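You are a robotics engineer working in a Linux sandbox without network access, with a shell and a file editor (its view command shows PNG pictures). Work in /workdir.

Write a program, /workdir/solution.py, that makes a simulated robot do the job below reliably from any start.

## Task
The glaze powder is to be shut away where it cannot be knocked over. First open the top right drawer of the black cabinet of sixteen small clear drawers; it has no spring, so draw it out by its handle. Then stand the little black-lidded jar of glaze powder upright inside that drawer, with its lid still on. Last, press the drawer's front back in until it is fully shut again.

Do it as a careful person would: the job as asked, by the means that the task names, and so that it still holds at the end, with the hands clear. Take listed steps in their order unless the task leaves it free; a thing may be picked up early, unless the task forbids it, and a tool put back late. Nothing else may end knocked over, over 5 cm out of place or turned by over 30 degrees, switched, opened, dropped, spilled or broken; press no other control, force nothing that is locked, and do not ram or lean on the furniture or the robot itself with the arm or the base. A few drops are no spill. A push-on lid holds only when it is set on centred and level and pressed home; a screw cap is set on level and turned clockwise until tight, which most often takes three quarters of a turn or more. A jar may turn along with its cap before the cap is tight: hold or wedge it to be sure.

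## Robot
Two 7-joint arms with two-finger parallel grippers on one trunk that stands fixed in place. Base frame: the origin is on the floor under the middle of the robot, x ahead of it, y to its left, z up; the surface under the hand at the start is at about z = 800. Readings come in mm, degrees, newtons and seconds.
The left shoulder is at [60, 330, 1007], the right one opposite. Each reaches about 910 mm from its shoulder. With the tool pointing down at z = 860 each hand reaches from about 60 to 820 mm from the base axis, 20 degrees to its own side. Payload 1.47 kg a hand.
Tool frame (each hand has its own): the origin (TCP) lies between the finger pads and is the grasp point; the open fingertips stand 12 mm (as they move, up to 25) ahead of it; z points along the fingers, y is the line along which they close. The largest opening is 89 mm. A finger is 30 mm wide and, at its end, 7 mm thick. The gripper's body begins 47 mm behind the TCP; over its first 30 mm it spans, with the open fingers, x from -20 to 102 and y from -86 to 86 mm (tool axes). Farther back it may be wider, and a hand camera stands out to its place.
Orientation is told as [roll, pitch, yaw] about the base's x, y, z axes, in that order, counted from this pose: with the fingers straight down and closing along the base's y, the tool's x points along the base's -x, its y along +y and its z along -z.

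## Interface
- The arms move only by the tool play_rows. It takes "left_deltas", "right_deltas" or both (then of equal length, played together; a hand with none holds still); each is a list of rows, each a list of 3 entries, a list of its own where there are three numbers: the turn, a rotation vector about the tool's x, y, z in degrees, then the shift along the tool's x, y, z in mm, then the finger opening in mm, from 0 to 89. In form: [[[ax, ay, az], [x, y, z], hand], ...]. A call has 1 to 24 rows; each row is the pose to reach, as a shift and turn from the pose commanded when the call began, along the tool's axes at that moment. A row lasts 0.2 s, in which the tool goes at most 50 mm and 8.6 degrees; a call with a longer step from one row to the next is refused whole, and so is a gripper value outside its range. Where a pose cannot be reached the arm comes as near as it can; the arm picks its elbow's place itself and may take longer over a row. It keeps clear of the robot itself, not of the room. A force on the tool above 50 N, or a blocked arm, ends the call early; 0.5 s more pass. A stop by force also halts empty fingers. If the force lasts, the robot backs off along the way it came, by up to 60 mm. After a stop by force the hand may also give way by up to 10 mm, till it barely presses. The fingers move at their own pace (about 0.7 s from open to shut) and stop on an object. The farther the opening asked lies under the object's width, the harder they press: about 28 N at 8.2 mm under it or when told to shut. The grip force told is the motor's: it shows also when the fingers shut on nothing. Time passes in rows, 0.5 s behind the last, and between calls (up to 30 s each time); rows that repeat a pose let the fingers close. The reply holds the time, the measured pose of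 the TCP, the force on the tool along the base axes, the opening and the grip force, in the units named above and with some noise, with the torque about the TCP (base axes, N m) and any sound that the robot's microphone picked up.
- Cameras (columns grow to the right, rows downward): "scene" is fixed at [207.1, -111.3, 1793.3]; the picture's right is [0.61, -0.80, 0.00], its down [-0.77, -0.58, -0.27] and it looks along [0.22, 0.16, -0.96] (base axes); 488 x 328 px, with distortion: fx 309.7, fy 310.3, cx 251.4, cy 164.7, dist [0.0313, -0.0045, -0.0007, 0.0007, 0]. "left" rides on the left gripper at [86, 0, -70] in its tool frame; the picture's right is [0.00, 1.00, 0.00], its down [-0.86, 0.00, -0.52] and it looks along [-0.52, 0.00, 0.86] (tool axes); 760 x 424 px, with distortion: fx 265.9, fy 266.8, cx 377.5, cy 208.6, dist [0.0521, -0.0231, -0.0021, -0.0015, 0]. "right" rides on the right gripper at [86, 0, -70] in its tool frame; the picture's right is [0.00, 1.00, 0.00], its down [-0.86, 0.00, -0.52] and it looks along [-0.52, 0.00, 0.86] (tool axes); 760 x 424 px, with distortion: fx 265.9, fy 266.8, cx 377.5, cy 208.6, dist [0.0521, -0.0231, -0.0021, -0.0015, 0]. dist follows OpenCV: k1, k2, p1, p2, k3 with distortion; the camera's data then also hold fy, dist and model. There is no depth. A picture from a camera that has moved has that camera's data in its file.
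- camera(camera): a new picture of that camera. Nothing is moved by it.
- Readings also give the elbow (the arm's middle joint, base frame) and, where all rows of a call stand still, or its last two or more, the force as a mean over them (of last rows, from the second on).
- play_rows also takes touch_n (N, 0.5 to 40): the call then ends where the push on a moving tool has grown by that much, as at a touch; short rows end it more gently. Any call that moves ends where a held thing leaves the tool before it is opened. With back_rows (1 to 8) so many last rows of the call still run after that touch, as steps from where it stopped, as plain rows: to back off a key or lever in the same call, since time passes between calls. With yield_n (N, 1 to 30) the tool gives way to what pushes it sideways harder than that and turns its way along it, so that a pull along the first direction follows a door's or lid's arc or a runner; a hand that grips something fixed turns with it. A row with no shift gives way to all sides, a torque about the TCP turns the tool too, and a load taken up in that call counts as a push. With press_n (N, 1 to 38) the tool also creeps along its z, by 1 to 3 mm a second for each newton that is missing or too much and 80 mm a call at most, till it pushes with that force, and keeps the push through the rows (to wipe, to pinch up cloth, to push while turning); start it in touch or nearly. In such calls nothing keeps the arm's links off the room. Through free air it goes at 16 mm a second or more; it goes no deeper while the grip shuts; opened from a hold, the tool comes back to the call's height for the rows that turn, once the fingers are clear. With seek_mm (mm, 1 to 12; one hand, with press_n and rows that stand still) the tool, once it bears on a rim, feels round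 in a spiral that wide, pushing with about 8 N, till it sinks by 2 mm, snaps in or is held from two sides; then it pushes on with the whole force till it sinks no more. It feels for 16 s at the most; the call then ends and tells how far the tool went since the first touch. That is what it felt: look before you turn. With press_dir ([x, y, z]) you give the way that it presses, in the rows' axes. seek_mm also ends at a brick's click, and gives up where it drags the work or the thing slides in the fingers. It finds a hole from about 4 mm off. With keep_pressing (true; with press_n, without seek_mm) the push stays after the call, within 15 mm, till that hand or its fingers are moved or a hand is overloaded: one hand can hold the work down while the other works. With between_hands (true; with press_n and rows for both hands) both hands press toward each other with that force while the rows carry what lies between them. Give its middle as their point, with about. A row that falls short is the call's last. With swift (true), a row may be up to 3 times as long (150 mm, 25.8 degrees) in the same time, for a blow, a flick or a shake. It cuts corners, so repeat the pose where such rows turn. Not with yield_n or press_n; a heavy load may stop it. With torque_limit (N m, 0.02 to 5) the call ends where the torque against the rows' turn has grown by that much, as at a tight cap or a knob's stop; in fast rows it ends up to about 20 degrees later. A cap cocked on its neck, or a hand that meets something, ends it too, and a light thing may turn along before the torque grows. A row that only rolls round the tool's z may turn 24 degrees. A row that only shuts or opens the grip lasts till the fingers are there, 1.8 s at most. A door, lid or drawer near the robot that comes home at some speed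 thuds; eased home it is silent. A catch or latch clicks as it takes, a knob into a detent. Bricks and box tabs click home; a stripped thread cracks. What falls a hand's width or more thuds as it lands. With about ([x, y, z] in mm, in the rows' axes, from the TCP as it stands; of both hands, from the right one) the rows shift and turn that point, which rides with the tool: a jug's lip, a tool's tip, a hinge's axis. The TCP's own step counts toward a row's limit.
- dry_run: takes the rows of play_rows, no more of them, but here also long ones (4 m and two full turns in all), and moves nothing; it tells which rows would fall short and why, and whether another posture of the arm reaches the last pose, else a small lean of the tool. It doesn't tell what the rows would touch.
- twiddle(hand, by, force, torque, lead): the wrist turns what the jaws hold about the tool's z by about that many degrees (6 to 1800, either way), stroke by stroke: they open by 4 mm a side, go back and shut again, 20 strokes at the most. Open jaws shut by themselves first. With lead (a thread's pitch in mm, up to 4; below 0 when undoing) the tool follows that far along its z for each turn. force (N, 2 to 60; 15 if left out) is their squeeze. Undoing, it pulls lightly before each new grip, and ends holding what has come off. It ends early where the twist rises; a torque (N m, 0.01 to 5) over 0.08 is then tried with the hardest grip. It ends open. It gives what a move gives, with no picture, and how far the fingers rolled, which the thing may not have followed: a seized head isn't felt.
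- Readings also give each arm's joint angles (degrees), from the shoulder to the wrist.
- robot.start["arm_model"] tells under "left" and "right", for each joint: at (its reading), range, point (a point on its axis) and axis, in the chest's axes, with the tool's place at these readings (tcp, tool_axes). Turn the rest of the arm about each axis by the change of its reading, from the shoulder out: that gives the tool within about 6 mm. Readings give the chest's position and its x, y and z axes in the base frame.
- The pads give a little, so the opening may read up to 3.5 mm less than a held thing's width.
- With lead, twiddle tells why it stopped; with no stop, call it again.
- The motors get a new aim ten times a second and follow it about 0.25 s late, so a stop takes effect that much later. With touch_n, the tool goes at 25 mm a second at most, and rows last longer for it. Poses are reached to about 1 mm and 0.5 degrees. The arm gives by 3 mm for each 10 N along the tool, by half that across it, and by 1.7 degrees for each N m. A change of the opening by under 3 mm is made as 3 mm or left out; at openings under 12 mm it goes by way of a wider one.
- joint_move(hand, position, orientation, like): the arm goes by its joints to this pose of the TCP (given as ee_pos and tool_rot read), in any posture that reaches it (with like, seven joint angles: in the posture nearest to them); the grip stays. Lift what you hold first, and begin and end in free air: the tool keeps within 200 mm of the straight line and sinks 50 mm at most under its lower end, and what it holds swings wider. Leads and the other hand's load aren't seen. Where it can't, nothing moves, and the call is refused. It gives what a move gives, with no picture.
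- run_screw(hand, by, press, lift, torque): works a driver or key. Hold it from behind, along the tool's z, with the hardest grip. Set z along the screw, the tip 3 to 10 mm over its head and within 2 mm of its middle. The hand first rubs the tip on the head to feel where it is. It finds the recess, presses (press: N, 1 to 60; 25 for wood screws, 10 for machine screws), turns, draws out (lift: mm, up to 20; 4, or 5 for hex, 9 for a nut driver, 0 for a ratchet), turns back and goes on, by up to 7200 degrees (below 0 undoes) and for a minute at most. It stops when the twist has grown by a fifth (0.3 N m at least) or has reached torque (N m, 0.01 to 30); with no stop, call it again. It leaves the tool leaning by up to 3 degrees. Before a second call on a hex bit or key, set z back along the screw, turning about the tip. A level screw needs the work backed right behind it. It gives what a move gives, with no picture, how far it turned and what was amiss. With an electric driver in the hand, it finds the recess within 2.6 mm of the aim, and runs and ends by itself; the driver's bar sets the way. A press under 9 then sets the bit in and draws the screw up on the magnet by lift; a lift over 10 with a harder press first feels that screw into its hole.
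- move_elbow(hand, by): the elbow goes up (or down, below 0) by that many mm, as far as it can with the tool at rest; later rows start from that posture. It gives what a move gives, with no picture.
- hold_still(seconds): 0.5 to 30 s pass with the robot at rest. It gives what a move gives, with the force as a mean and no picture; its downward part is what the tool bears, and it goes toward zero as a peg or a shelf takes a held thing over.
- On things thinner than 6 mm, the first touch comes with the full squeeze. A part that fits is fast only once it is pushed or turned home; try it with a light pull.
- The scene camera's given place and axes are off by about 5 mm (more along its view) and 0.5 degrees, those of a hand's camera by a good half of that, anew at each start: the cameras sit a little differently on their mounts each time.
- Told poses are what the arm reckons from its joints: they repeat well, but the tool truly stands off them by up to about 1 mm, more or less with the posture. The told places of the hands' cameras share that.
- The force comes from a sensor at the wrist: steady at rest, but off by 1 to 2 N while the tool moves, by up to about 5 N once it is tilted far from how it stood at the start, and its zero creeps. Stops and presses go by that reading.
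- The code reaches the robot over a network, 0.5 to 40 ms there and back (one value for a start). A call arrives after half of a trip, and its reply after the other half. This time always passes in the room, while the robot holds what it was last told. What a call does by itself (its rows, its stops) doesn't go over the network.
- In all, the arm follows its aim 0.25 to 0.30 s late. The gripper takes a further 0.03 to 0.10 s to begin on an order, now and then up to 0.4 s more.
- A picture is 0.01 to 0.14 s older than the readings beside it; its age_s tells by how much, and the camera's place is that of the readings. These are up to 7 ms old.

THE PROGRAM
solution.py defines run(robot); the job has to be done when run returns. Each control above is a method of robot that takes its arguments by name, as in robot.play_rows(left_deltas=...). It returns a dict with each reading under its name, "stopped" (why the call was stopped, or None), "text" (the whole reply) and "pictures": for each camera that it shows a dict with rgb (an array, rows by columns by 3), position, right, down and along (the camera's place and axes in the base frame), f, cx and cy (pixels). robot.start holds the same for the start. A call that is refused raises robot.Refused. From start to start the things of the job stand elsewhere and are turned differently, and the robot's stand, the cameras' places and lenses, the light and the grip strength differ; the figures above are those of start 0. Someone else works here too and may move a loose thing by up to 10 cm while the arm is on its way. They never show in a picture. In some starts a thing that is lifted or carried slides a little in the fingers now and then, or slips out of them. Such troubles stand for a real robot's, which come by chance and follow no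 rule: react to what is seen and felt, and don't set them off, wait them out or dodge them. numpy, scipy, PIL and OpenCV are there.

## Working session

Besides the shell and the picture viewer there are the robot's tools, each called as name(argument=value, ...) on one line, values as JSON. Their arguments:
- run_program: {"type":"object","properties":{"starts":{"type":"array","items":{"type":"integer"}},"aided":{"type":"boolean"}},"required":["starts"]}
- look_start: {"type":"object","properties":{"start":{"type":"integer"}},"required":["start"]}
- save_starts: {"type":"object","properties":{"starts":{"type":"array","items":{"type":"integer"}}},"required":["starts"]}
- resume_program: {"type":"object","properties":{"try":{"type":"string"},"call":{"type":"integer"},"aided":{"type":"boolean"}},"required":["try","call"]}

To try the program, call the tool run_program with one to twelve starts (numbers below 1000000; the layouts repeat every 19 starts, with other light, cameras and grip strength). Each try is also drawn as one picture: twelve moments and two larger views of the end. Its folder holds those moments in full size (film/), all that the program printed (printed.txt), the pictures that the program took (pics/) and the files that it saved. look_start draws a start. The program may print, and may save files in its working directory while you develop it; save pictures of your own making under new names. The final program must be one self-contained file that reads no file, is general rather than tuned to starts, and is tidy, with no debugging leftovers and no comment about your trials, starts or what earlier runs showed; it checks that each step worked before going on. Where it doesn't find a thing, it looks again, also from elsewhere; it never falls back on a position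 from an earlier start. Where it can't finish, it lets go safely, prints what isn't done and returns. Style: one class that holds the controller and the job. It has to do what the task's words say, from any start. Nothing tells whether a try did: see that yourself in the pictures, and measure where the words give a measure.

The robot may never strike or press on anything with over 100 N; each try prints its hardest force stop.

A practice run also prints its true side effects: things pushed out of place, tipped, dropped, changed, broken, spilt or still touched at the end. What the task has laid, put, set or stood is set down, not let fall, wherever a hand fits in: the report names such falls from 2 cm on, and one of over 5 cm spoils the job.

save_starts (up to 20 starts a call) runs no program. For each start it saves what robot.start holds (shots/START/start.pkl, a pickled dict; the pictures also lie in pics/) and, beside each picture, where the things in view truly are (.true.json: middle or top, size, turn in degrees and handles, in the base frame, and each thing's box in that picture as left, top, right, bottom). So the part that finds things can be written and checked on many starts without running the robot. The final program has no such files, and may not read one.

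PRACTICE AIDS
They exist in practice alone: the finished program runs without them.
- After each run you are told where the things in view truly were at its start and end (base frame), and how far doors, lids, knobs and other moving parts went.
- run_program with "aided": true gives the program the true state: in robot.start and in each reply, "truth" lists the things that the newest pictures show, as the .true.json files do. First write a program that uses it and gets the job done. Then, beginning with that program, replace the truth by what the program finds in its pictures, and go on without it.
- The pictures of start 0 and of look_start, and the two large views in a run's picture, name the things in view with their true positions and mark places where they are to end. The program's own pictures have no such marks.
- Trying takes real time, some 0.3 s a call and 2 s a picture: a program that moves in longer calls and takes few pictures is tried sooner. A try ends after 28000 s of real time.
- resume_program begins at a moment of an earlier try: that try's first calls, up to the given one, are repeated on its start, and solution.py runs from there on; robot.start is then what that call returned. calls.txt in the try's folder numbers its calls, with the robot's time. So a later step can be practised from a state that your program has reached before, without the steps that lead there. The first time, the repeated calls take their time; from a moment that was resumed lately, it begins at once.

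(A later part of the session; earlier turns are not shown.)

```bash
cd /workdir; cat dev/wrap.py dev/drop.py dev/topple.py dev/moved.py; for d in runs/016_*; do echo == $d; cat $d/log.txt | cut -c1-220; done
```

```text
import pickle as _pk, sys as _sys
class _Log:
    def __init__(s, robot):
        s._r=robot; s.start=robot.start; s.Refused=robot.Refused; s.f=open('log.txt','w'); s.n=0; s.T={}; s.job=None
        s.last=robot.start
    def w(s,*a):
        s.f.write(' '.join(str(np.round(x,2).tolist()) if isinstance(x,(np.ndarray,float,np.floating)) else str(x) for x in a)+'\n'); s.f.flush()
    def __getattr__(s,name):
        fn=getattr(s._r,name)
        def call(**kw):
            s.n+=1; l=fn(**kw)
            fr=_sys._getframe(1); names=[]
            while fr and len(names)<4:
                if fr.f_code.co_name not in('play','move','run','<module>'): names.append(f'{fr.f_code.co_name}')
                if fr.f_code.co_name=='run': break
                fr=fr.f_back
            for t in l.get('truth',[]): s.T[t['name']]=t
            tr=''
            if 'glaze powder jar' in s.T:
                j=s.T['glaze powder jar']; tr=f"| J {j['centre']} {j['tilt']} D {s.T['top right parts cabinet drawer']['now']}"
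            if name=='camera':
                _pk.dump(dict(pic=l['pictures'][kw['camera']],cam=kw['camera'],state={k:v for k,v in s.last.items() if k not in('pictures',)},shift=s.job.camera_shift,truth=s.T),open(f'v{s.n:03d}.pkl','wb'))
                s.w(s.n,'CAM',kw['camera'],'<'.join(names),tr)
            elif 'right_ee_pos' in l:
                s.last=l; h='left' if 'left_deltas' in kw else 'right'
                s.w(s.n,'<'.join(names),l['time'],l[h+'_ee_pos'],l[h+'_tool_rot'],'F',l[h+'_force'],'w',l[h+'_width'],'q',[round(q) for q in l[h+'_joint angles']],tr,('STOP '+l['stopped'][8:130]) if l['stopped'] else '',('HEARD '+str(l['heard'])) if 'heard' in l else '',[k for k in l if 'leant' in k or 'short' in k] or '')
            else: s.w(s.n,name,l['text'][:300])
            return l
        return call
def run(robot):
    lg=_Log(robot); job=GlazeJarJob(lg); lg.job=job; job.note=lambda *a: lg.w('   note',*a); job.run()

class _Drop(GlazeJarJob):
    """dev only: lets the jar go at chosen points of the carry, to exercise the recovery"""
    def carry_jar(s):
        if not s.D: return GlazeJarJob.carry_jar(s)
        off=s.D.pop(0); axes=s.tool(0,s.carry_pitch,s.yaw)
        for p,a in ((s.pose()[0]+45*UP,None),(s.lane(s.jar,950),axes),(s.lane(s.jar,s.hover()[2]),axes),(s.hover()+off,axes)):
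            s.move(p,a,speed=150)
            if not s.holds_jar(): s.note('=== real slip'); return False
        s.fingers(44); s.fingers(s.SQUEEZE); s.note('=== dropped',off); return False
def run(robot):
    lg=_Log(robot); job=_Drop(lg); lg.job=job; job.note=lambda *a: lg.w('   note',*a)
    k=int(round(robot.start['right_ee_pos'][0]*10))%3
    job.D=[np.array([-100.,-110,0]),np.array([[0.,0,0],[-10,-8,0],[-5,-17,0]][k])]; job.run()

class _Topple(GlazeJarJob):
    """dev only: lays the jar down at chosen headings, then lets the real recovery work"""
    HEADINGS=[0,90,180,270]
    def true_pose(s):
        T=s.robot.T; c=np.array(T['glaze powder jar']['centre']); l=np.array(T['lid']['centre']); a=l-c
        return c,a/np.linalg.norm(a)
    def lay(s,heading):
        foot,axis=s.locate_jar(0); s.jar=foot; home=s.home=getattr(s,'home',foot+[10,0,0])
        az=s.easy_yaw(foot)+40; s.travel(foot+130*UP,s.tool(0,0,az-60))
        ax=s.tool(0,-25,az-90); s.travel(foot+120*UP,ax,89); s.feel(foot+51*UP,4,25); s.fingers(20)
        if s.move(foot+100*UP): s.note('=== slipped'); s.robot.hold_still(seconds=1); return s.lay(heading)
        s.travel(home+100*UP,s.tool(0,50,az-90))
        s.feel(home+20*UP,3,25); s.fingers(80); s.travel(s.pose()[0]+80*UP); s.robot.hold_still(seconds=1.5)
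        s.travel(home+130*UP,s.tool(0,0,az-90)); s.look(); c,a=s.true_pose(); h=np.degrees(np.arctan2(a[1],a[0]))
        d=(heading-h+180)%360-180
        y0=min((h+k*180 for k in range(-4,4)),key=lambda y:abs(y+d/2-(az-150)))
        def yawto(p,y_from,y_to):
            n=int(abs(y_to-y_from)//80)+1
            for k in range(1,n+1): s.travel(p,s.tool(0,0,y_from+(y_to-y_from)*k/n))
        g=c+a*17; g[2]=800
        yawto(g+100*UP,az-90,y0); s.feel(g+29*UP,4,25); s.fingers(20); s.travel(g+70*UP,speed=60)
        yawto(home+70*UP,y0,y0+d); s.feel(home+20*UP,3,20); s.fingers(80); s.travel(home+130*UP); yawto(home+130*UP,y0+d,az-40)
        s.jar=home
    def stow_jar(s):
        for h in s.HEADINGS:
            s.lay(h); s.note('=== laid',h)
            for k in range(2):
                foot,axis=s.locate_jar(0)
                if axis[2]>0.5: break
                s.note('=== seen lying',foot+24*axis,axis,'truth',*s.true_pose())
                try: s.right_jar(foot,axis)
                except RuntimeError as e:
                    s.note('=== FAILED',e); raise
            s.look(); s.note('=== after',s.robot.T['glaze powder jar'])
        GlazeJarJob.stow_jar(s)
def run(robot):
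    lg=_Log(robot); job=_Topple(lg); lg.job=job; job.note=lambda *a: lg.w('   note',*a)
    job.HEADINGS=[h+int(robot.start['right_ee_pos'][0]*10)%90 for h in job.HEADINGS]; job.run()

class _Moved(GlazeJarJob):
    """dev only: makes the remembered place wrong, as if the jar had been moved"""
    def off(s,r):
        while True:
            t=s.rng.uniform(0,6.283); p=s.jar+r*np.array([np.cos(t),np.sin(t),0])
            if s.over_table(p) and s.has_room(p+50*UP,s.pose()[1]) and s.has_room(p+130*UP,s.pose()[1]): break
        s.note('=== wrong by',p-s.jar); s.jar=p
    def look_closely(s):
        if s.A: s.off(s.A.pop())
        return GlazeJarJob.look_closely(s)
    def pick_jar(s):
        if s.B: s.off(s.B.pop())
        try: return GlazeJarJob.pick_jar(s)
        except RuntimeError as e: s.note('=== ERR',e); raise
    def stow_jar(s):
        s.jar=None
        GlazeJarJob.stow_jar(s)
def run(robot):
    lg=_Log(robot); job=_Moved(lg); lg.job=job; job.note=lambda *a: lg.w('   note',*a)
    job.rng=np.random.default_rng(int(robot.start['right_ee_pos'][0]*10)); job.A=[100]; job.B=[20,35,50,60,100]; job.run()
== runs/016_start18
1 travel<survey 4.3 [450.2, 250.5, 1289.3] [0.1, 0.1, 9.9] F [-0.5, -0.2, 0.0] w 88.8 q [16, 2, -5, 58, 0, 120, -159] | J [561.0, -260.0, 824.0] 0 D 0.0   
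   note jar [559.46, -257.73, 800.0] [0.0, 0.0, 1.0] 0.79 0.91
2 travel<measure_cabinet<open_drawer 7.0 [590.1, 24.6, 1092.4] [0.0, -29.9, 0.2] F [-0.2, 0.5, 0.5] w 88.8 q [64, 15, -28, 90, -13, 54, -137] | J [561.0, -260.0, 824.0] 0 D 0.0   
3 CAM right look<measure_cabinet<open_drawer | J [561.0, -260.0, 824.0] 0 D 0.0
   note cabinet [689.93, 24.22, 1058.21, 0.14]
4 travel<open_drawer 8.4 [638.1, 24.0, 1069.4] [-0.1, -28.0, -0.1] F [-0.1, 0.2, 0.1] w 72.1 q [58, 25, -30, 80, -4, 55, -144] | J [561.0, -260.0, 824.0] 0 D 0.0   
5 feel<feel_front<open_drawer 11.6 [663.1, 24.2, 1068.8] [-0.1, -28.0, 0.0] F [-0.7, -0.2, 0.3] w 72.1 q [54, 30, -28, 73, -1, 56, -147] | J [561.0, -260.0, 824.0] 0 D -0.0 STOP in row 13 (right hand): the force on the t
   note shut_x -5.18
6 travel<open_drawer 12.5 [659.1, 23.6, 1069.1] [-0.1, -28.0, -0.1] F [0.1, -0.2, 0.0] w 72.1 q [55, 29, -28, 74, -2, 56, -146] | J [561.0, -260.0, 824.0] 0 D -0.0   
7 fingers<open_drawer 14.0 [658.9, 25.3, 1069.6] [0.2, -28.0, 0.1] F [-0.4, 4.4, 0.3] w 55.6 q [55, 29, -28, 74, -2, 56, -147] | J [561.0, -260.0, 824.0] 0 D 0.1   
8 open_drawer 18.4 [539.3, 25.0, 1068.7] [0.2, -28.0, -0.1] F [0.5, 1.5, -0.1] w 55.6 q [68, 7, -28, 101, -18, 52, -130] | J [561.0, -260.0, 824.0] 0 D 120.2   
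9 fingers<open_drawer 19.9 [539.3, 25.0, 1068.7] [0.2, -28.0, -0.1] F [0.1, 0.1, 0.0] w 71.6 q [68, 8, -28, 101, -18, 52, -130] | J [561.0, -260.0, 824.0] 0 D 120.2   
10 travel<open_drawer 21.0 [514.6, 24.5, 1083.9] [0.2, -28.0, -0.1] F [0.0, 0.0, 0.0] w 71.6 q [70, 3, -26, 103, -21, 55, -127] | J [561.0, -260.0, 824.0] 0 D 120.2   
11 travel<open_drawer 22.4 [514.2, 25.4, 1164.1] [0.2, -28.0, -0.1] F [-0.2, -0.1, 0.0] w 71.6 q [69, 4, -25, 89, -19, 68, -132] | J [561.0, -260.0, 824.0] 0 D 120.2   
12 travel<go_over_table<locate_jar<stow_jar 23.3 [514.1, 25.4, 1163.9] [0.2, -28.0, -0.1] F [0.0, 0.0, 0.0] w 71.6 q [69, 4, -25, 89, -19, 68, -132] | J [561.0, -260.0, 824.0] 0 D 120.2   
13 travel<go_over_table<locate_jar<stow_jar 25.2 [514.3, -165.7, 1164.8] [0.0, -28.1, 0.0] F [-0.4, 0.0, 0.2] w 88.8 q [64, -22, -31, 112, -28, 65, -140] | J [561.0, -260.0, 824.0] 0 D 120.2   
14 travel<go_over_table<locate_jar<stow_jar 27.3 [560.1, -257.3, 1060.4] [-0.1, 0.0, -31.7] F [-0.1, 0.2, 0.3] w 88.8 q [54, 8, -49, 95, 6, 80, -144] | J [561.0, -260.0, 824.0] 0 D 120.2   
15 CAM right look<locate_jar<stow_jar | J [561.0, -260.0, 824.0] 0 D 120.2
   note jar [561.73, -259.3, 800.0] [0.0, 0.0, 1.0] 0.69 0.89
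   note jar [535.45, -245.71, 822.15] [0.87, -0.48, -0.08] 0.47 0.82
16 dry_run every row is in reach
17 travel<look_closely<locate_jar<stow_jar 30.2 [561.2, -259.5, 929.4] [0.0, -29.2, -32.1] F [0.2, 0.0, 0.1] w 88.8 q [56, -2, -43, 132, -40, 34, -104] | J [561.0, -260.0, 824.0] 0 D 120.2   
18 CAM right look<look_closely<locate_jar<stow_jar | J [561.0, -260.0, 824.0] 0 D 120.2
   note jar [561.86, -260.65, 800.0] [0.0, 0.0, 1.0] 0.68 0.83
   note jar [522.5, -236.49, 822.15] [0.84, -0.53, -0.08] 0.23 0.38
19 feel<pick_jar<stow_jar 33.3 [561.8, -260.1, 885.6] [0.0, -29.2, -32.1] F [0.1, 0.1, 0.5] w 88.8 q [55, 5, -43, 134, -40, 26, -101] | J [561.0, -260.0, 824.0] 0 D 120.2   
20 CAM right look<pick_jar<stow_jar | J [561.0, -260.0, 824.0] 0 D 120.2
   note jar [560.86, -259.69, 800.0] [0.0, 0.0, 1.0] 0.38 0.73
21 feel<pick_jar<stow_jar 35.6 [562.0, -261.0, 850.5] [0.0, -29.2, -32.1] F [-0.2, 0.0, 0.3] w 88.8 q [57, 12, -47, 136, -39, 19, -100] | J [561.0, -260.0, 824.0] 0 D 120.2   
22 CAM right look<pick_jar<stow_jar | J [561.0, -260.0, 824.0] 0 D 120.2
   note jar [563.77, -261.39, 800.0] [0.0, 0.0, 1.0] 0.39 0.87
23 fingers<pick_jar<stow_jar 37.4 [562.1, -260.9, 850.8] [0.1, -29.2, -32.1] F [0.2, 0.1, 1.0] w 39.2 q [57, 12, -47, 136, -39, 19, -100] | J [561.0, -261.0, 824.0] 0 D 120.2   
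24 carry_jar<stow_jar 38.5 [562.3, -260.8, 895.6] [0.0, -29.2, -32.1] F [-0.1, 0.2, 0.0] w 39.2 q [58, 4, -46, 134, -40, 28, -102] | J [561.0, -261.0, 869.0] 0 D 120.2   
25 carry_jar<stow_jar 40.3 [561.6, -261.2, 950.0] [0.1, -29.0, 0.1] F [0.0, 0.1, -0.1] w 39.2 q [59, -11, -52, 138, -31, 22, -148] | J [560.0, -261.0, 923.0] 0 D 120.2   
26 carry_jar<stow_jar 42.6 [562.5, -259.9, 1172.7] [0.1, -29.0, 0.1] F [-0.2, 0.2, -0.1] w 39.2 q [61, -21, -42, 109, -26, 61, -154] | J [561.0, -260.0, 1146.0] 0 D 120.2   
27 carry_jar<stow_jar 44.7 [515.2, -85.5, 1172.3] [0.1, -28.9, 0.1] F [0.1, -0.2, 0.0] w 39.2 q [65, -12, -27, 104, -25, 65, -136] | J [514.0, -86.0, 1145.0] 0 D 120.2   
28 fingers<carry_jar<stow_jar 46.3 [515.2, -85.5, 1172.2] [0.1, -28.9, 0.1] F [-0.3, -0.2, 0.5] w 44.3 q [65, -12, -27, 104, -25, 65, -136] | J [519.0, -86.0, 824.0] 0 D 120.2  HEARD thud 
29 fingers<carry_jar<stow_jar 47.8 [515.2, -85.6, 1172.2] [0.1, -28.9, 0.1] F [-0.2, 0.1, 0.6] w 20.5 q [65, -12, -27, 104, -25, 65, -136] | J [519.0, -86.0, 824.0] 0 D 120.2   
   note === dropped [-100.0, -110.0, 0.0]
30 stow_jar 49.3 [515.2, -85.6, 1172.2] [0.1, -28.9, 0.1] F [0.0, 0.0, 0.4] w 20.5 q [65, -12, -27, 104, -25, 65, -136] | J [519.0, -86.0, 824.0] 0 D 120.2   
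31 travel<go_over_table<locate_jar<stow_jar 50.2 [515.2, -85.6, 1172.2] [0.1, -28.9, 0.1] F [-0.2, 0.0, 0.6] w 20.5 q [65, -12, -27, 104, -25, 65, -136] | J [519.0, -86.0, 824.0] 0 D 120.2   
32 travel<go_over_table<locate_jar<stow_jar 51.4 [514.6, -165.0, 1172.0] [0.1, -29.1, -0.1] F [0.1, -0.3, 0.0] w 88.8 q [64, -22, -31, 111, -29, 65, -140] | J [519.0, -86.0, 824.0] 0 D 120.2   
33 travel<go_over_table<locate_jar<stow_jar 53.5 [562.0, -260.8, 1059.8] [-0.2, 0.0, -32.0] F [0.0, -0.3, 0.1] w 88.8 q [54, 8, -50, 95, 6, 80, -145] | J [519.0, -86.0, 824.0] 0 D 120.2   
34 CAM right look<locate_jar<stow_jar | J [519.0, -86.0, 824.0] 0 D 120.2
   note jar [728.93, -319.68, 800.0] [0.0, 0.0, 1.0] 0.25 0.57
   note jar [736.19, -370.69, 822.15] [0.32, 0.94, -0.08] 0.13 0.3
35 dry_run every row is in reach
36 travel<look_closely<locate_jar<stow_jar 56.7 [729.1, -318.8, 930.4] [0.0, -28.8, -39.2] F [0.1, -0.1, 0.6] w 88.8 q [46, 38, -50, 95, 12, 38, -141] | J [519.0, -86.0, 824.0] 0 D 120.2   
37 CAM right look<look_closely<locate_jar<stow_jar | J [519.0, -86.0, 824.0] 0 D 120.2
   note jar [726.5, -312.68, 800.0] [0.0, 0.0, 1.0] 0.19 0.28
   note jar [738.59, -371.61, 822.15] [0.24, 0.97, -0.08] 0.15 0.27
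38 dry_run every row is in reach
39 travel<look_closely<locate_jar<stow_jar 59.3 [728.6, -320.1, 929.5] [0.0, -29.3, -79.0] F [-0.2, -0.2, 0.3] w 88.8 q [42, 55, -56, 68, 15, 69, -103] | J [519.0, -86.0, 824.0] 0 D 120.2   
40 CAM right look<look_closely<locate_jar<stow_jar | J [519.0, -86.0, 824.0] 0 D 120.2
   note jar [747.87, -294.11, 800.0] [0.0, 0.0, 1.0] 0.07 0.34
   note jar [751.58, -356.57, 822.15] [0.19, 0.98, -0.08] 0.17 0.24
41 dry_run every row is in reach
42 travel<look_closely<locate_jar<stow_jar 62.7 [729.1, -319.4, 931.1] [0.0, -28.9, -14.2] F [0.0, 0.2, -0.1] w 88.8 q [34, 28, -35, 102, 14, 27, -171] | J [519.0, -86.0, 824.0] 0 D 120.2   
43 CAM right look<look_closely<locate_jar<stow_jar | J [519.0, -86.0, 824.0] 0 D 120.2
   note jar [720.17, -321.35, 800.0] [0.0, 0.0, 1.0] 0.17 0.4
   note jar [709.47, -312.64, 822.15] [0.88, -0.47, -0.08] 0.15 0.34
44 travel<go_over_table<locate_jar<stow_jar 64.2 [729.1, -319.3, 930.9] [0.0, -28.8, -14.3] F [0.0, 0.0, -0.3] w 88.8 q [34, 28, -35, 102, 14, 27, -171] | J [519.0, -86.0, 824.0] 0 D 120.2   
45 travel<go_over_table<locate_jar<stow_jar 65.8 [601.0, -320.2, 929.5] [0.1, -28.9, -14.4] F [0.1, -0.3, 0.1] w 88.8 q [41, 2, -39, 132, -19, 19, -147] | J [519.0, -86.0, 824.0] 0 D 120.2   
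46 travel<go_over_table<locate_jar<stow_jar 67.5 [509.9, -275.5, 1060.4] [0.2, -0.1, -32.6] F [0.1, -0.1, -0.1] w 88.8 q [43, -6, -34, 108, -4, 78, -138] | J [519.0, -86.0, 824.0] 0 D 120.2   
47 CAM right look<locate_jar<stow_jar | J [519.0, -86.0, 824.0] 0 D 120.2
   note jar [519.44, -87.2, 800.0] [0.0, 0.0, 1.0] 0.78 0.98
   note jar [545.67, -107.23, 822.15] [-0.51, 0.86, -0.09] 0.26 0.68
48 dry_run every row is in reach
49 travel<look_closely<locate_jar<stow_jar 70.9 [520.1, -87.7, 929.5] [0.1, -28.7, -12.4] F [0.1, -0.1, 0.3] w 88.8 q [50, 1, -17, 129, -37, 34, -107] | J [519.0, -86.0, 824.0] 0 D 120.2   
50 CAM right look<look_closely<locate_jar<stow_jar | J [519.0, -86.0, 824.0] 0 D 120.2
   note jar [519.77, -86.13, 800.0] [0.0, 0.0, 1.0] 0.4 0.99
   note jar [569.27, -84.18, 822.15] [-0.99, -0.11, -0.09] 0.26 0.72
51 feel<pick_jar<stow_jar 73.9 [519.9, -87.1, 885.2] [0.1, -28.7, -12.4] F [0.0, 0.0, 0.4] w 88.8 q [49, 6, -17, 131, -41, 28, -102] | J [519.0, -86.0, 824.0] 0 D 120.2   
52 CAM right look<pick_jar<stow_jar | J [519.0, -86.0, 824.0] 0 D 120.2
   note jar [520.15, -86.15, 800.0] [0.0, 0.0, 1.0] 0.6 0.95
53 feel<pick_jar<stow_jar 76.1 [519.6, -85.9, 851.2] [0.1, -28.7, -12.4] F [0.0, 0.1, 0.6] w 88.8 q [54, 11, -23, 132, -43, 22, -98] | J [519.0, -86.0, 824.0] 0 D 120.2   
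< truncated lines 185-501 >
...64.0, 828.0] 21 D 120.4 STOP in row 2 (right hand): the force o
   note set 61.2
49 fingers<right_jar<stow_jar 79.3 [478.4, -163.8, 861.2] [-0.1, -44.7, -39.6] F [1.0, 1.3, 0.4] w 69.9 q [40, 4, -2, 138, -66, 49, -52] | J [473.0, -156.0, 824.0] 0 D 120.4   
50 travel<right_jar<stow_jar 81.2 [477.5, -164.6, 930.5] [-0.1, -44.7, -39.6] F [0.8, 1.8, 0.0] w 69.9 q [40, -5, -1, 137, -58, 54, -63] | J [473.0, -156.0, 824.0] 0 D 120.4   
51 travel<right_jar<stow_jar 84.5 [481.2, -165.7, 929.2] [0.2, 0.1, -117.5] F [0.4, 0.0, 0.1] w 69.9 q [30, -1, -9, 125, 0, 56, -41] | J [473.0, -156.0, 824.0] 0 D 120.4   
52 stow_jar 86.0 [481.1, -165.5, 929.1] [0.2, 0.1, -117.4] F [0.3, 0.1, 0.4] w 69.9 q [30, -1, -9, 125, 0, 56, -41] | J [473.0, -156.0, 824.0] 0 D 120.4   
53 travel<go_over_table<locate_jar<stow_jar 87.0 [480.9, -165.5, 930.1] [0.2, 0.1, -117.4] F [0.6, 0.1, 0.0] w 69.9 q [30, -1, -9, 125, 0, 56, -41] | J [473.0, -156.0, 824.0] 0 D 120.4   
54 travel<go_over_table<locate_jar<stow_jar 88.1 [480.9, -165.5, 930.1] [0.2, 0.1, -117.4] F [0.7, -0.1, 0.3] w 88.9 q [30, -1, -9, 125, 0, 56, -41] | J [473.0, -156.0, 824.0] 0 D 120.4   
55 travel<go_over_table<locate_jar<stow_jar 91.4 [460.2, -275.4, 1060.1] [-0.2, 0.0, -32.1] F [0.5, 0.1, -0.1] w 88.9 q [30, -16, -19, 117, -5, 78, -135] | J [473.0, -156.0, 824.0] 0 D 120.4   
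56 CAM right look<locate_jar<stow_jar | J [473.0, -156.0, 824.0] 0 D 120.4
   note jar [473.35, -158.65, 800.0] [0.0, 0.0, 1.0] 0.62 0.99
   note jar [497.44, -117.37, 822.15] [-0.48, -0.88, -0.08] 0.38 0.52
57 dry_run every row is in reach
58 travel<look_closely<locate_jar<stow_jar 94.2 [473.3, -158.1, 930.3] [0.3, -21.0, -17.4] F [0.7, 1.2, 0.1] w 88.9 q [36, -11, -8, 140, -26, 38, -116] | J [473.0, -156.0, 824.0] 0 D 120.4   
59 CAM right look<look_closely<locate_jar<stow_jar | J [473.0, -156.0, 824.0] 0 D 120.4
   note jar [474.1, -157.27, 800.0] [0.0, 0.0, 1.0] 0.61 0.82
   note jar [433.22, -135.64, 822.15] [0.89, -0.45, -0.09] 0.19 0.34
60 feel<pick_jar<stow_jar 97.5 [474.4, -157.6, 884.4] [0.3, -21.0, -17.4] F [0.5, 1.1, 0.6] w 88.9 q [35, -5, -8, 142, -30, 30, -112] | J [473.0, -156.0, 824.0] 0 D 120.4   
61 CAM right look<pick_jar<stow_jar | J [473.0, -156.0, 824.0] 0 D 120.4
   note jar [474.2, -157.04, 800.0] [0.0, 0.0, 1.0] 0.54 0.69
62 feel<pick_jar<stow_jar 99.7 [474.7, -157.5, 851.6] [0.4, -21.1, -17.4] F [0.3, 1.1, 0.0] w 88.9 q [34, 0, -9, 144, -35, 25, -107] | J [473.0, -156.0, 824.0] 0 D 120.4   
63 CAM right look<pick_jar<stow_jar | J [473.0, -156.0, 824.0] 0 D 120.4
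   note jar [497.77, -161.37, 800.0] [0.0, 0.0, 1.0] 0.45 0.29
64 fingers<pick_jar<stow_jar 101.6 [474.8, -157.2, 852.4] [0.3, -21.1, -17.4] F [0.4, 0.7, 2.7] w 37.2 q [34, -1, -8, 144, -35, 25, -107] | J [473.0, -157.0, 824.0] 1 D 120.4   
65 carry_jar<stow_jar 102.7 [474.2, -157.3, 896.6] [0.3, -21.1, -17.4] F [0.2, 1.4, -0.4] w 37.2 q [34, -7, -8, 142, -29, 32, -113] | J [473.0, -156.0, 868.0] 1 D 120.4   
66 carry_jar<stow_jar 104.0 [474.1, -165.1, 950.4] [0.0, -20.9, -0.2] F [0.6, 1.3, -0.2] w 37.2 q [37, -15, -13, 142, -21, 36, -140] | J [473.0, -165.0, 922.0] 1 D 120.4   
67 carry_jar<stow_jar 106.3 [474.1, -164.8, 1172.7] [0.0, -20.8, -0.2] F [0.8, 1.0, -0.6] w 37.2 q [39, -20, -10, 109, -14, 72, -148] | J [473.0, -164.0, 1144.0] 1 D 120.4   
68 carry_jar<stow_jar 108.6 [558.9, 7.4, 1172.6] [-0.2, -21.2, 0.3] F [0.6, 1.0, 0.0] w 36.4 q [43, 14, -4, 72, -12, 78, -141] | J [560.0, 8.0, 1143.0] 6 D 120.4   
69 fingers<carry_jar<stow_jar 110.1 [558.9, 7.3, 1172.5] [-0.2, -21.2, 0.3] F [0.5, 1.1, 0.2] w 43.7 q [43, 14, -4, 72, -12, 78, -141] | J [551.0, 21.0, 1052.0] 96 D 120.4  HEARD thud 
70 fingers<carry_jar<stow_jar 111.9 [558.9, 7.3, 1172.5] [-0.2, -21.2, 0.3] F [0.4, 1.2, 0.2] w 19.5 q [43, 14, -4, 72, -12, 78, -141] | J [551.0, 21.0, 1052.0] 96 D 120.4   
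   note === dropped [-5, -17, 0]
71 travel<foot_in_drawer<stow_jar 112.8 [559.1, 7.4, 1173.7] [-0.2, -21.2, 0.3] F [0.4, 1.3, 0.1] w 19.5 q [43, 14, -4, 71, -12, 78, -141] | J [551.0, 21.0, 1052.0] 96 D 120.4   
72 travel<foot_in_drawer<stow_jar 114.2 [564.1, 24.7, 1152.6] [-0.2, -21.3, 0.3] F [0.6, 0.9, 0.0] w 88.9 q [43, 16, -4, 72, -13, 76, -139] | J [551.0, 21.0, 1052.0] 96 D 120.4   
73 CAM right look<foot_in_drawer<stow_jar | J [551.0, 21.0, 1052.0] 96 D 120.4
   note jar [613.62, 49.9, 1031.98] [0.0, 0.0, 1.0] 0.09 0.17
   note jar [563.94, 0.28, 1054.13] [-0.37, 0.92, -0.08] 0.41 0.63
74 travel<foot_in_drawer<stow_jar 115.6 [539.4, 24.8, 1193.0] [-0.1, -21.3, 0.3] F [0.4, 1.8, 0.0] w 88.9 q [44, 15, -3, 67, -13, 82, -139] | J [551.0, 21.0, 1052.0] 96 D 120.4   
75 CAM right look<foot_in_drawer<stow_jar | J [551.0, 21.0, 1052.0] 96 D 120.4
   note jar [606.99, -3.29, 1031.98] [0.0, 0.0, 1.0] 0.09 0.29
   note jar [567.99, -0.02, 1054.13] [-0.45, 0.89, -0.08] 0.41 0.62
76 travel<foot_in_drawer<stow_jar 116.9 [564.9, -5.7, 1173.2] [-0.1, -21.3, 0.3] F [0.6, 1.3, 0.7] w 88.9 q [41, 13, -4, 73, -12, 77, -142] | J [551.0, 21.0, 1052.0] 96 D 120.4   
77 CAM right look<foot_in_drawer<stow_jar | J [551.0, 21.0, 1052.0] 96 D 120.4
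   note jar [608.35, -7.98, 1031.98] [0.0, 0.0, 1.0] 0.09 0.19
   note jar [545.08, -2.13, 1054.13] [0.31, 0.95, -0.09] 0.41 0.57
78 stow_jar 118.6 [565.0, -5.7, 1172.8] [-0.2, -21.3, 0.3] F [0.8, 1.5, 0.2] w 88.9 q [41, 13, -4, 73, -12, 77, -142] | J [551.0, 21.0, 1052.0] 96 D 120.4   
79 travel<go_over_table<locate_jar<stow_jar 119.5 [565.0, -5.7, 1172.8] [-0.2, -21.3, 0.3] F [0.7, 1.6, 0.4] w 88.9 q [41, 13, -4, 73, -12, 77, -142] | J [551.0, 21.0, 1052.0] 96 D 120.4   
80 travel<go_over_table<locate_jar<stow_jar 121.3 [549.3, -165.6, 1173.3] [-0.1, -21.3, 0.3] F [0.8, 1.1, -0.2] w 88.9 q [32, -7, -10, 98, -10, 70, -156] | J [551.0, 21.0, 1052.0] 96 D 120.4   
81 travel<go_over_table<locate_jar<stow_jar 123.2 [459.8, -275.3, 1060.3] [-0.2, 0.0, -32.4] F [0.1, 0.1, -0.2] w 88.9 q [29, -16, -19, 117, -5, 78, -135] | J [551.0, 21.0, 1052.0] 96 D 120.4   
82 CAM right look<locate_jar<stow_jar | J [551.0, 21.0, 1052.0] 96 D 120.4
   note jar [618.61, -281.71, 800.0] [0.0, 0.0, 1.0] 0.2 0.65
   note jar [602.42, -267.82, 822.15] [0.84, -0.54, -0.09] 0.18 0.6
83 dry_run every row is in reach
84 travel<look_closely<locate_jar<stow_jar 126.1 [618.9, -280.6, 929.8] [0.0, -20.9, -34.9] F [0.6, 1.1, 0.3] w 88.9 q [27, 10, -19, 116, -17, 40, -124] | J [551.0, 21.0, 1052.0] 96 D 120.4   
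85 CAM right look<look_closely<locate_jar<stow_jar | J [551.0, 21.0, 1052.0] 96 D 120.4
   note jar [617.17, -272.05, 800.0] [0.0, 0.0, 1.0] 0.23 0.34
   note jar [616.73, -247.15, 822.15] [0.59, 0.8, -0.09] 0.18 0.41
86 dry_run every row is in reach
87 travel<look_closely<locate_jar<stow_jar 128.6 [618.1, -282.1, 930.1] [0.2, -20.8, -75.2] F [0.3, 0.2, -0.2] w 88.9 q [32, 19, -22, 102, -16, 59, -86] | J [551.0, 21.0, 1052.0] 96 D 120.4   
88 CAM right look<look_closely<locate_jar<stow_jar | J [551.0, 21.0, 1052.0] 96 D 120.4
   note jar [638.6, -257.88, 800.0] [0.0, 0.0, 1.0] 0.08 0.36
   note jar [634.46, -322.43, 822.15] [0.26, 0.96, -0.08] 0.15 0.25
89 dry_run every row is in reach
90 travel<look_closely<locate_jar<stow_jar 131.1 [618.7, -281.0, 929.4] [0.0, -21.3, -115.1] F [-0.1, -0.6, 0.2] w 88.9 q [32, 32, -27, 83, -4, 80, -57] | J [551.0, 21.0, 1052.0] 96 D 120.4   
91 CAM right look<look_closely<locate_jar<stow_jar | J [551.0, 21.0, 1052.0] 96 D 120.4
   note jar [656.97, -258.72, 800.0] [0.0, 0.0, 1.0] 0.08 0.38
   note jar [639.69, -312.22, 822.15] [0.38, 0.92, -0.08] 0.12 0.18
92 travel<go_over_table<locate_jar<stow_jar 132.6 [618.7, -281.4, 930.6] [0.0, -21.2, -115.1] F [-0.1, -1.0, -0.1] w 88.9 q [32, 32, -27, 83, -4, 80, -57] | J [551.0, 21.0, 1052.0] 96 D 120.4   
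93 travel<go_over_table<locate_jar<stow_jar 133.7 [549.6, -280.9, 929.7] [0.1, -21.2, -115.1] F [0.1, -0.5, 0.4] w 88.9 q [38, 18, -28, 103, -9, 74, -51] | J [551.0, 21.0, 1052.0] 96 D 120.4   
94 travel<go_over_table<locate_jar<stow_jar 137.6 [340.3, -166.2, 1060.3] [0.2, 0.0, -9.7] F [0.0, -0.2, 0.1] w 88.9 q [58, -33, -21, 129, -11, 82, -128] | J [551.0, 21.0, 1052.0] 96 D 120.4   
95 CAM right look<locate_jar<stow_jar | J [551.0, 21.0, 1052.0] 96 D 120.4
   note jar [603.47, -273.48, 800.0] [0.0, 0.0, 1.0] 0.16 0.69
   note jar [598.72, -265.2, 822.15] [0.76, -0.64, -0.08] 0.19 0.47
96 dry_run every row is in reach
97 travel<look_closely<locate_jar<stow_jar 140.6 [603.5, -273.2, 929.7] [-0.1, -21.0, -34.0] F [0.7, 1.0, 0.5] w 88.9 q [45, 9, -36, 120, -15, 38, -126] | J [551.0, 21.0, 1052.0] 96 D 120.4   
98 CAM right look<look_closely<locate_jar<stow_jar | J [551.0, 21.0, 1052.0] 96 D 120.4
   note jar [613.72, -270.34, 800.0] [0.0, 0.0, 1.0] 0.2 0.35
   note jar [597.77, -264.96, 822.15] [0.92, -0.39, -0.09] 0.16 0.53
99 dry_run every row is in reach
100 travel<look_closely<locate_jar<stow_jar 143.1 [604.0, -273.3, 930.2] [-0.1, -20.9, -73.8] F [0.1, 0.1, 0.3] w 88.9 q [50, 20, -42, 106, -9, 57, -90] | J [551.0, 21.0, 1052.0] 96 D 120.4   
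101 CAM right look<look_closely<locate_jar<stow_jar | J [551.0, 21.0, 1052.0] 96 D 120.4
   note jar [628.84, -255.82, 800.0] [0.0, 0.0, 1.0] 0.09 0.39
   note jar [635.31, -326.78, 822.15] [0.2, 0.98, -0.08] 0.15 0.31
102 dry_run every row is in reach
103 travel<look_closely<locate_jar<stow_jar 145.7 [603.1, -273.1, 930.0] [0.2, -20.9, -114.2] F [-0.3, -0.4, -0.6] w 88.9 q [47, 33, -45, 88, 5, 78, -62] | J [551.0, 21.0, 1052.0] 96 D 120.4   
104 CAM right look<look_closely<locate_jar<stow_jar | J [551.0, 21.0, 1052.0] 96 D 120.4
   note jar [620.32, -256.77, 800.0] [0.0, 0.0, 1.0] 0.07 0.42
   note jar [642.99, -314.82, 822.15] [0.29, 0.95, -0.08] 0.13 0.24
105 travel<go_over_table<locate_jar<stow_jar 147.2 [603.0, -273.0, 930.0] [0.2, -20.9, -114.1] F [-0.1, -0.5, -0.6] w 88.9 q [47, 33, -45, 88, 5, 78, -62] | J [551.0, 21.0, 1052.0] 96 D 120.4   
106 travel<go_over_table<locate_jar<stow_jar 148.3 [550.1, -273.1, 929.9] [0.2, -20.9, -114.1] F [0.4, -0.2, 0.1] w 88.9 q [55, 22, -47, 103, -2, 73, -57] | J [551.0, 21.0, 1052.0] 96 D 120.4   
107 travel<go_over_table<locate_jar<stow_jar 151.8 [550.9, -165.3, 1060.7] [-0.2, 0.0, -21.6] F [0.1, 0.3, -0.3] w 88.9 q [48, 9, -32, 92, 5, 80, -143] | J [551.0, 21.0, 1052.0] 96 D 120.4   
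108 CAM right look<locate_jar<stow_jar | J [551.0, 21.0, 1052.0] 96 D 120.4
   note jar [628.78, -275.77, 800.0] [0.0, 0.0, 1.0] 0.11 0.48
   note jar [612.41, -255.49, 822.15] [0.72, -0.69, -0.09] 0.15 0.53
109 travel<go_over_table<locate_jar<stow_jar 153.6 [550.8, -165.4, 1060.6] [-0.2, 0.0, -21.6] F [0.2, -0.1, -0.2] w 88.9 q [48, 9, -32, 92, 5, 80, -143] | J [551.0, 21.0, 1052.0] 96 D 120.4   
110 travel<go_over_table<locate_jar<stow_jar 154.5 [549.8, -166.0, 1060.4] [-0.2, 0.0, -21.6] F [0.1, -0.2, -0.1] w 88.9 q [48, 9, -32, 92, 5, 80, -143] | J [551.0, 21.0, 1052.0] 96 D 120.4   
111 travel<go_over_table<locate_jar<stow_jar 156.8 [339.7, -354.9, 1058.9] [0.1, 0.1, -45.0] F [-0.1, 0.3, -0.2] w 88.9 q [38, -47, -28, 135, -20, 88, -117] | J [551.0, 21.0, 1052.0] 96 D 120.4   
112 CAM right look<locate_jar<stow_jar | J [551.0, 21.0, 1052.0] 96 D 120.4
   note jar [604.11, -290.31, 800.0] [0.0, 0.0, 1.0] 0.24 0.62
   note jar [600.17, -264.2, 822.15] [0.71, -0.7, -0.09] 0.2 0.67
113 dry_run every row is in reach
114 travel<look_closely<locate_jar<stow_jar 160.1 [604.5, -290.9, 930.1] [-0.2, -20.8, -35.7] F [0.5, 0.9, -0.1] w 88.9 q [46, 9, -39, 120, -14, 38, -126] | J [551.0, 21.0, 1052.0] 96 D 120.4   
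115 CAM right look<look_closely<locate_jar<stow_jar | J [551.0, 21.0, 1052.0] 96 D 120.4
   note jar [614.76, -274.7, 800.0] [0.0, 0.0, 1.0] 0.24 0.41
   note jar [618.06, -250.97, 822.15] [0.46, 0.89, -0.08] 0.18 0.52
116 dry_run every row is in reach
117 travel<look_closely<locate_jar<stow_jar 162.5 [603.8, -290.4, 930.9] [0.1, -21.2, -76.1] F [0.0, 0.1, -0.3] w 88.9 q [51, 20, -44, 106, -9, 57, -90] | J [551.0, 21.0, 1052.0] 96 D 120.4   
118 CAM right look<look_closely<locate_jar<stow_jar | J [551.0, 21.0, 1052.0] 96 D 120.4
   note jar [637.54, -259.43, 800.0] [0.0, 0.0, 1.0] 0.1 0.33
   note jar [635.75, -327.34, 822.15] [0.2, 0.98, -0.08] 0.14 0.28
119 dry_run every row is in reach
120 travel<look_closely<locate_jar<stow_jar 165.0 [604.1, -290.8, 929.7] [0.4, -20.8, -116.1] F [0.4, -0.8, -0.4] w 88.9 q [47, 34, -47, 89, 6, 77, -63] | J [551.0, 21.0, 1052.0] 96 D 120.4   
121 CAM right look<look_closely<locate_jar<stow_jar | J [551.0, 21.0, 1052.0] 96 D 120.4
   note jar [652.33, -262.19, 800.0] [0.0, 0.0, 1.0] 0.09 0.38
   note jar [702.21, -271.74, 822.15] [-0.98, -0.19, -0.08] 0.12 0.26
122 travel<go_over_table<locate_jar<stow_jar 166.3 [603.9, -290.7, 929.6] [0.4, -20.9, -116.1] F [0.2, -0.6, -0.3] w 88.9 q [47, 34, -47, 89, 6, 77, -63] | J [551.0, 21.0, 1052.0] 96 D 120.4   
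123 travel<go_over_table<locate_jar<stow_jar 167.5 [550.0, -290.7, 930.0] [0.4, -20.8, -116.1] F [0.5, -0.9, -0.3] w 88.9 q [55, 22, -50, 104, -1, 73, -57] | J [551.0, 21.0, 1052.0] 96 D 120.4   
124 travel<go_over_table<locate_jar<stow_jar 171.2 [474.7, -165.5, 1061.3] [0.1, 0.1, -18.3] F [0.0, -0.3, -0.4] w 88.9 q [68, -9, -43, 108, -6, 78, -135] | J [551.0, 21.0, 1052.0] 96 D 120.4   
125 CAM right look<locate_jar<stow_jar | J [551.0, 21.0, 1052.0] 96 D 120.4
   note jar [619.93, -274.15, 800.0] [0.0, 0.0, 1.0] 0.23 0.54
   note jar [603.45, -262.93, 822.15] [0.86, -0.5, -0.08] 0.17 0.67
126 dry_run every row is in reach
127 travel<look_closely<locate_jar<stow_jar 174.3 [624.8, -275.7, 929.2] [-0.2, -20.7, -34.3] F [0.5, 0.7, 0.4] w 88.9 q [57, 17, -50, 115, -2, 39, -135] | J [551.0, 21.0, 1052.0] 96 D 120.4   
128 CAM right look<look_closely<locate_jar<stow_jar | J [551.0, 21.0, 1052.0] 96 D 120.4
   note jar [618.92, -271.74, 800.0] [0.0, 0.0, 1.0] 0.19 0.32
   note jar [614.96, -246.12, 822.15] [0.64, 0.77, -0.09] 0.18 0.43
129 dry_run every row is in reach
130 travel<look_closely<locate_jar<stow_jar 176.8 [626.1, -275.6, 930.4] [0.2, -21.2, -74.5] F [0.2, 0.4, -0.1] w 88.9 q [59, 30, -56, 101, 4, 58, -100] | J [551.0, 21.0, 1052.0] 96 D 120.4   
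131 CAM right look<look_closely<locate_jar<stow_jar | J [551.0, 21.0, 1052.0] 96 D 120.4
   note jar [639.9, -256.03, 800.0] [0.0, 0.0, 1.0] 0.09 0.38
   note jar [641.01, -311.08, 822.15] [0.22, 0.97, -0.08] 0.15 0.24
132 dry_run every row is in reach
133 travel<look_closely<locate_jar<stow_jar 179.3 [625.3, -275.3, 929.2] [0.0, -20.9, -114.5] F [0.1, -0.6, -0.2] w 88.9 q [50, 44, -56, 80, 16, 82, -69] | J [551.0, 21.0, 1052.0] 96 D 120.4   
134 CAM right look<look_closely<locate_jar<stow_jar | J [551.0, 21.0, 1052.0] 96 D 120.4
   note jar [658.22, -257.49, 800.0] [0.0, 0.0, 1.0] 0.08 0.4
   note jar [639.44, -312.56, 822.15] [0.43, 0.9, -0.08] 0.12 0.2
135 fingers<let_go 181.2 [625.4, -275.4, 929.3] [0.0, -20.9, -114.5] F [0.0, -0.6, -0.2] w 88.9 q [50, 44, -56, 80, 16, 82, -69] | J [551.0, 21.0, 1052.0] 96 D 120.4   
136 let_go 183.3 [635.4, -253.2, 995.0] [0.0, -20.9, -114.5] F [0.4, -0.6, -0.2] w 88.9 q [45, 44, -54, 65, 15, 94, -68] | J [551.0, 21.0, 1052.0] 96 D 120.4   
```

```bash
cd /workdir; sed -n 245,385p dev/core.py
```

```text
            if scores[i, j] > best_score:
                best_score, best = scores[i, j], np.append(axes @ [depths[i], across[j], top_row], yaw)
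        return best if best_score > 0.4 else None

    def fit_cabinet(self, view, guess):
        """Refine the cabinet's [x, y, z, yaw] on the windows' edges; None if they are not there."""
        width, height = self.WINDOW
        points, normals = [], []
        for y in np.arange(4) * self.COLUMN:
            for z in np.arange(4) * -self.ROW:
                for side in (-1, 1):
                    for t in np.linspace(-0.35, 0.35, 5):
                        points += [[0, y + side * width / 2, z + t * height], [0, y + t * width, z + side * height / 2]]
                        normals += [[0, -side, 0], [0, 0, -side]]
        points, normals = np.array(points), np.array(normals)

        def edges(pose):
            axes = self.turn(yaw=pose[3])
            return pose[:3] + points @ axes.T, normals @ axes.T

        pose, contrast = self.fit_edges(view, view["grey"], edges, guess, [1.0, 1.0, 1.0, 0.3], blurs=(3.0, 1.0))
        return pose if contrast > 12 and np.abs(pose - guess).max() < 20 else None

    # ----------------------------------------------------------- seeing the jar

    def finger_mask(self, view):
        """An image that is 0, but not a number where the hand's own fingers are."""
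        half, tip = view["width"] / 2, self.tip_reach(view["width"])
        mask = np.zeros(view["grey"].shape, np.uint8)
        for side in (-1, 1):
            for ys, zs in (((-2, 13), (2, -40)), ((-2, 30), (-35, -56)), ((5, 48), (-50, -70))):
                box = np.array([[x, side * (half + y), tip + z] for x in (-17, 17) for y in ys for z in zs])
                pixels = self.project(view, view["tcp"] + box @ view["axes"].T)[::-1].T
                cv2.fillConvexPoly(mask, cv2.convexHull(pixels.clip(-2000, 2000).astype(np.int32)), 1)
        return np.where(mask, np.nan, 0.0)

    @staticmethod
    def outward(view, feet, axis, angles):
        """Directions square to the jar's axis, at angles from the side that faces the camera."""
        beside = np.cross(axis, view["position"] - feet)
        beside /= np.linalg.norm(beside, axis=-1, keepdims=True) + 1e-9
        angles = np.radians(angles).reshape((-1,) + (1,) * feet.ndim)
        return np.cos(angles) * np.cross(beside, axis) + np.sin(angles) * beside

    def ring(self, view, feet, axis, radius, height, angles):
        return feet + height * axis + radius * self.outward(view, feet, axis, angles)

    def outline(self, view, feet, axis, gap):
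        """Points that lie a gap outside the outline of the lid, and of the glass body."""
        from_top = np.sign(np.sum((view["position"] - feet) * axis, axis=-1, keepdims=True) - self.JAR_HEIGHT)
        lid = (((18.3 + 0.8 * gap) * from_top, 50.5 + 0.7 * gap, np.arange(105, 256, 15)),
               (18.3 + gap, 48, [-85, 85]), (18.3 + gap, 44.5, [-85, 85]), (18.3 + gap, 41, [-85, 85]))
        body = ((20 + gap, 18, [-80, 80]), (22 + gap, 7, [-80, 80]),
                ((20 + 0.8 * gap) * from_top, 2 - 0.7 * gap, np.arange(-50, 51, 25)))
        return [np.concatenate([self.ring(view, feet, axis, *arc) for arc in part]) for part in (lid, body)]

    def jar_scores(self, view, feet, axis):
        """For each place of the foot, from 0 to 1: is there a black lid on a body of white label
        or brown powder, with plain ground all round them?"""
        def colours(*points):
            return [self.sample(view, view[name], np.concatenate(points)) for name in ("light", "warmth")]

        def ring(radius, height, angles):
            return self.ring(view, feet, axis, radius, height, angles)

        past_lid, past_body = self.outline(view, feet, axis, 4.0)
        light, warmth = colours(past_lid, past_body)
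        ground, cast = (np.ma.median(np.ma.masked_invalid(values), axis=0).filled(np.nan) for values in (light, warmth))
        plain = np.nan_to_num((1.3 - np.abs(light - ground) / 0.6 - np.abs(warmth - cast) / 0.2).clip(0, 1), nan=0.3)
        lid_light, lid_warmth = colours(ring(12, 48, np.arange(0, 360, 60)), ring(15, 46, np.arange(-80, 81, 40)),
                                        ring(17, 41, np.arange(-60, 61, 40)))
        dark = np.sort(lid_light, axis=0)[-3:].mean(axis=0)
        edged = np.nan_to_num(((light[:len(past_lid)] - dark) / 0.8).clip(0, 1), nan=0.3)
        black = (1.5 - np.abs(lid_warmth - cast).mean(axis=0) / 0.2).clip(0, 1)
        light, warmth = colours(ring(19, 11, np.arange(-60, 61, 30)), ring(18, 20, np.arange(-45, 46, 30)))
        filled = (np.maximum((light - ground) / 0.5, (warmth - cast) / 0.15) * (warmth - cast < 0.7)).clip(0, 1)
        return np.nan_to_num(black * edged.mean(axis=0) * filled.mean(axis=0) * plain.mean(axis=0))

    def fit_lid(self, view, foot, axis):
        """Shift the jar along its surface onto the lid's outline; also tells, from 0 to 1, how well that shows."""
        def edges(shift):
            points, beyond = (self.outline(view, foot + np.append(shift, 0), axis, gap)[0] for gap in (0.0, 1.0))
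            sight = points - view["position"]
            normals = np.cross(sight, np.cross(beyond - points, sight))
            return points, normals / np.linalg.norm(normals, axis=1, keepdims=True)

        shift, contrast = self.fit_edges(view, np.log(view["grey"] + 10), edges, np.zeros(2), [1.0, 1.0],
                                         blurs=(2.0, 1.0), cap=0.4)
        return foot + np.append(shift, 0), contrast / 0.4

    def best_pose(self, view, lids, axes):
        """Of the given places of the lid and axes, the foot and axis that look most like the jar, and how much so."""
        lids = lids[self.sample(view, view["light"], lids) < np.nanmedian(view["light"]) - 0.3]
        if not len(lids):
            return None, None, 0.0
        lids, axes = np.tile(lids, (len(axes), 1)), np.repeat(axes, len(lids), axis=0)
        feet = lids - self.LID_MIDDLE * axes
        scores = self.jar_scores(view, feet, axes) + 1e-6
        best = scores.argmax()
        alike = (np.linalg.norm(lids - lids[best], axis=1) < 15) & (axes @ axes[best] > 0.7)
        weights = (scores - 0.75 * scores[best]).clip(0) * alike
        axis = weights @ axes / np.linalg.norm(weights @ axes)
        foot, match = self.fit_lid(view, weights @ feet / weights.sum(), axis)
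        self.note("jar", foot, axis, scores[best], match)
        return foot, axis, scores[best] * max(match, 0.0) ** 2

    def find_jar(self, view, middle, radius, may_lie=True, least=0.1):
        """The jar's foot and axis if it is seen within a radius of a place, on a surface at that height."""
        smooth = np.log(cv2.GaussianBlur(view["rgb"].astype(np.float32), (0, 0), 1.0) + 10)
        mask = self.finger_mask(view)
        view["light"], view["warmth"] = smooth.max(axis=2) + mask, smooth[..., 0] - smooth[..., 2] + mask
        steps = np.arange(-radius, radius + 1, 3.0)
        places = middle + np.stack(np.broadcast_arrays(steps[:, None], steps, 0.0), axis=-1).reshape(-1, 3)
        places = places[self.over_table(places)]
        poses = [self.best_pose(view, places + self.LID_MIDDLE * UP, [UP])]
        if may_lie:
            axes = [self.turn(0, self.LYING_SLOPE, heading)[:, 0] for heading in range(0, 360, 15)]
            poses.append(self.best_pose(view, places + self.LID_RADIUS * UP, axes))
        foot, axis, likeness = max(poses, key=lambda pose: pose[2])
        return (foot, axis) if likeness > least else None

    def note(self, *words):
        pass

    # ---------------------------------------------------------------- the survey

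    def survey(self):
        views = [self.make_view(self.state["pictures"][hand], hand) for hand in ("left", "right")]
        pose = self.search_cabinet(views)
        self.travel(self.LEFT_REST, self.tool(yaw=10), hand="left")
        for y in (-60.0, -250.0, 60.0):
            if pose is not None:
                break
            self.travel(np.array([380.0, y, 1220.0]), self.tool(pitch=-20))
            pose = self.search_cabinet([self.look()])
        if pose is None:
            raise RuntimeError("the cabinet was not found")
        self.origin, self.yaw = pose[:3], pose[3]
        seen = self.find_jar(views[1], np.append(self.origin[:2], self.TABLE_Z), 450, may_lie=False)
        if seen:
            self.jar = seen[0]
```

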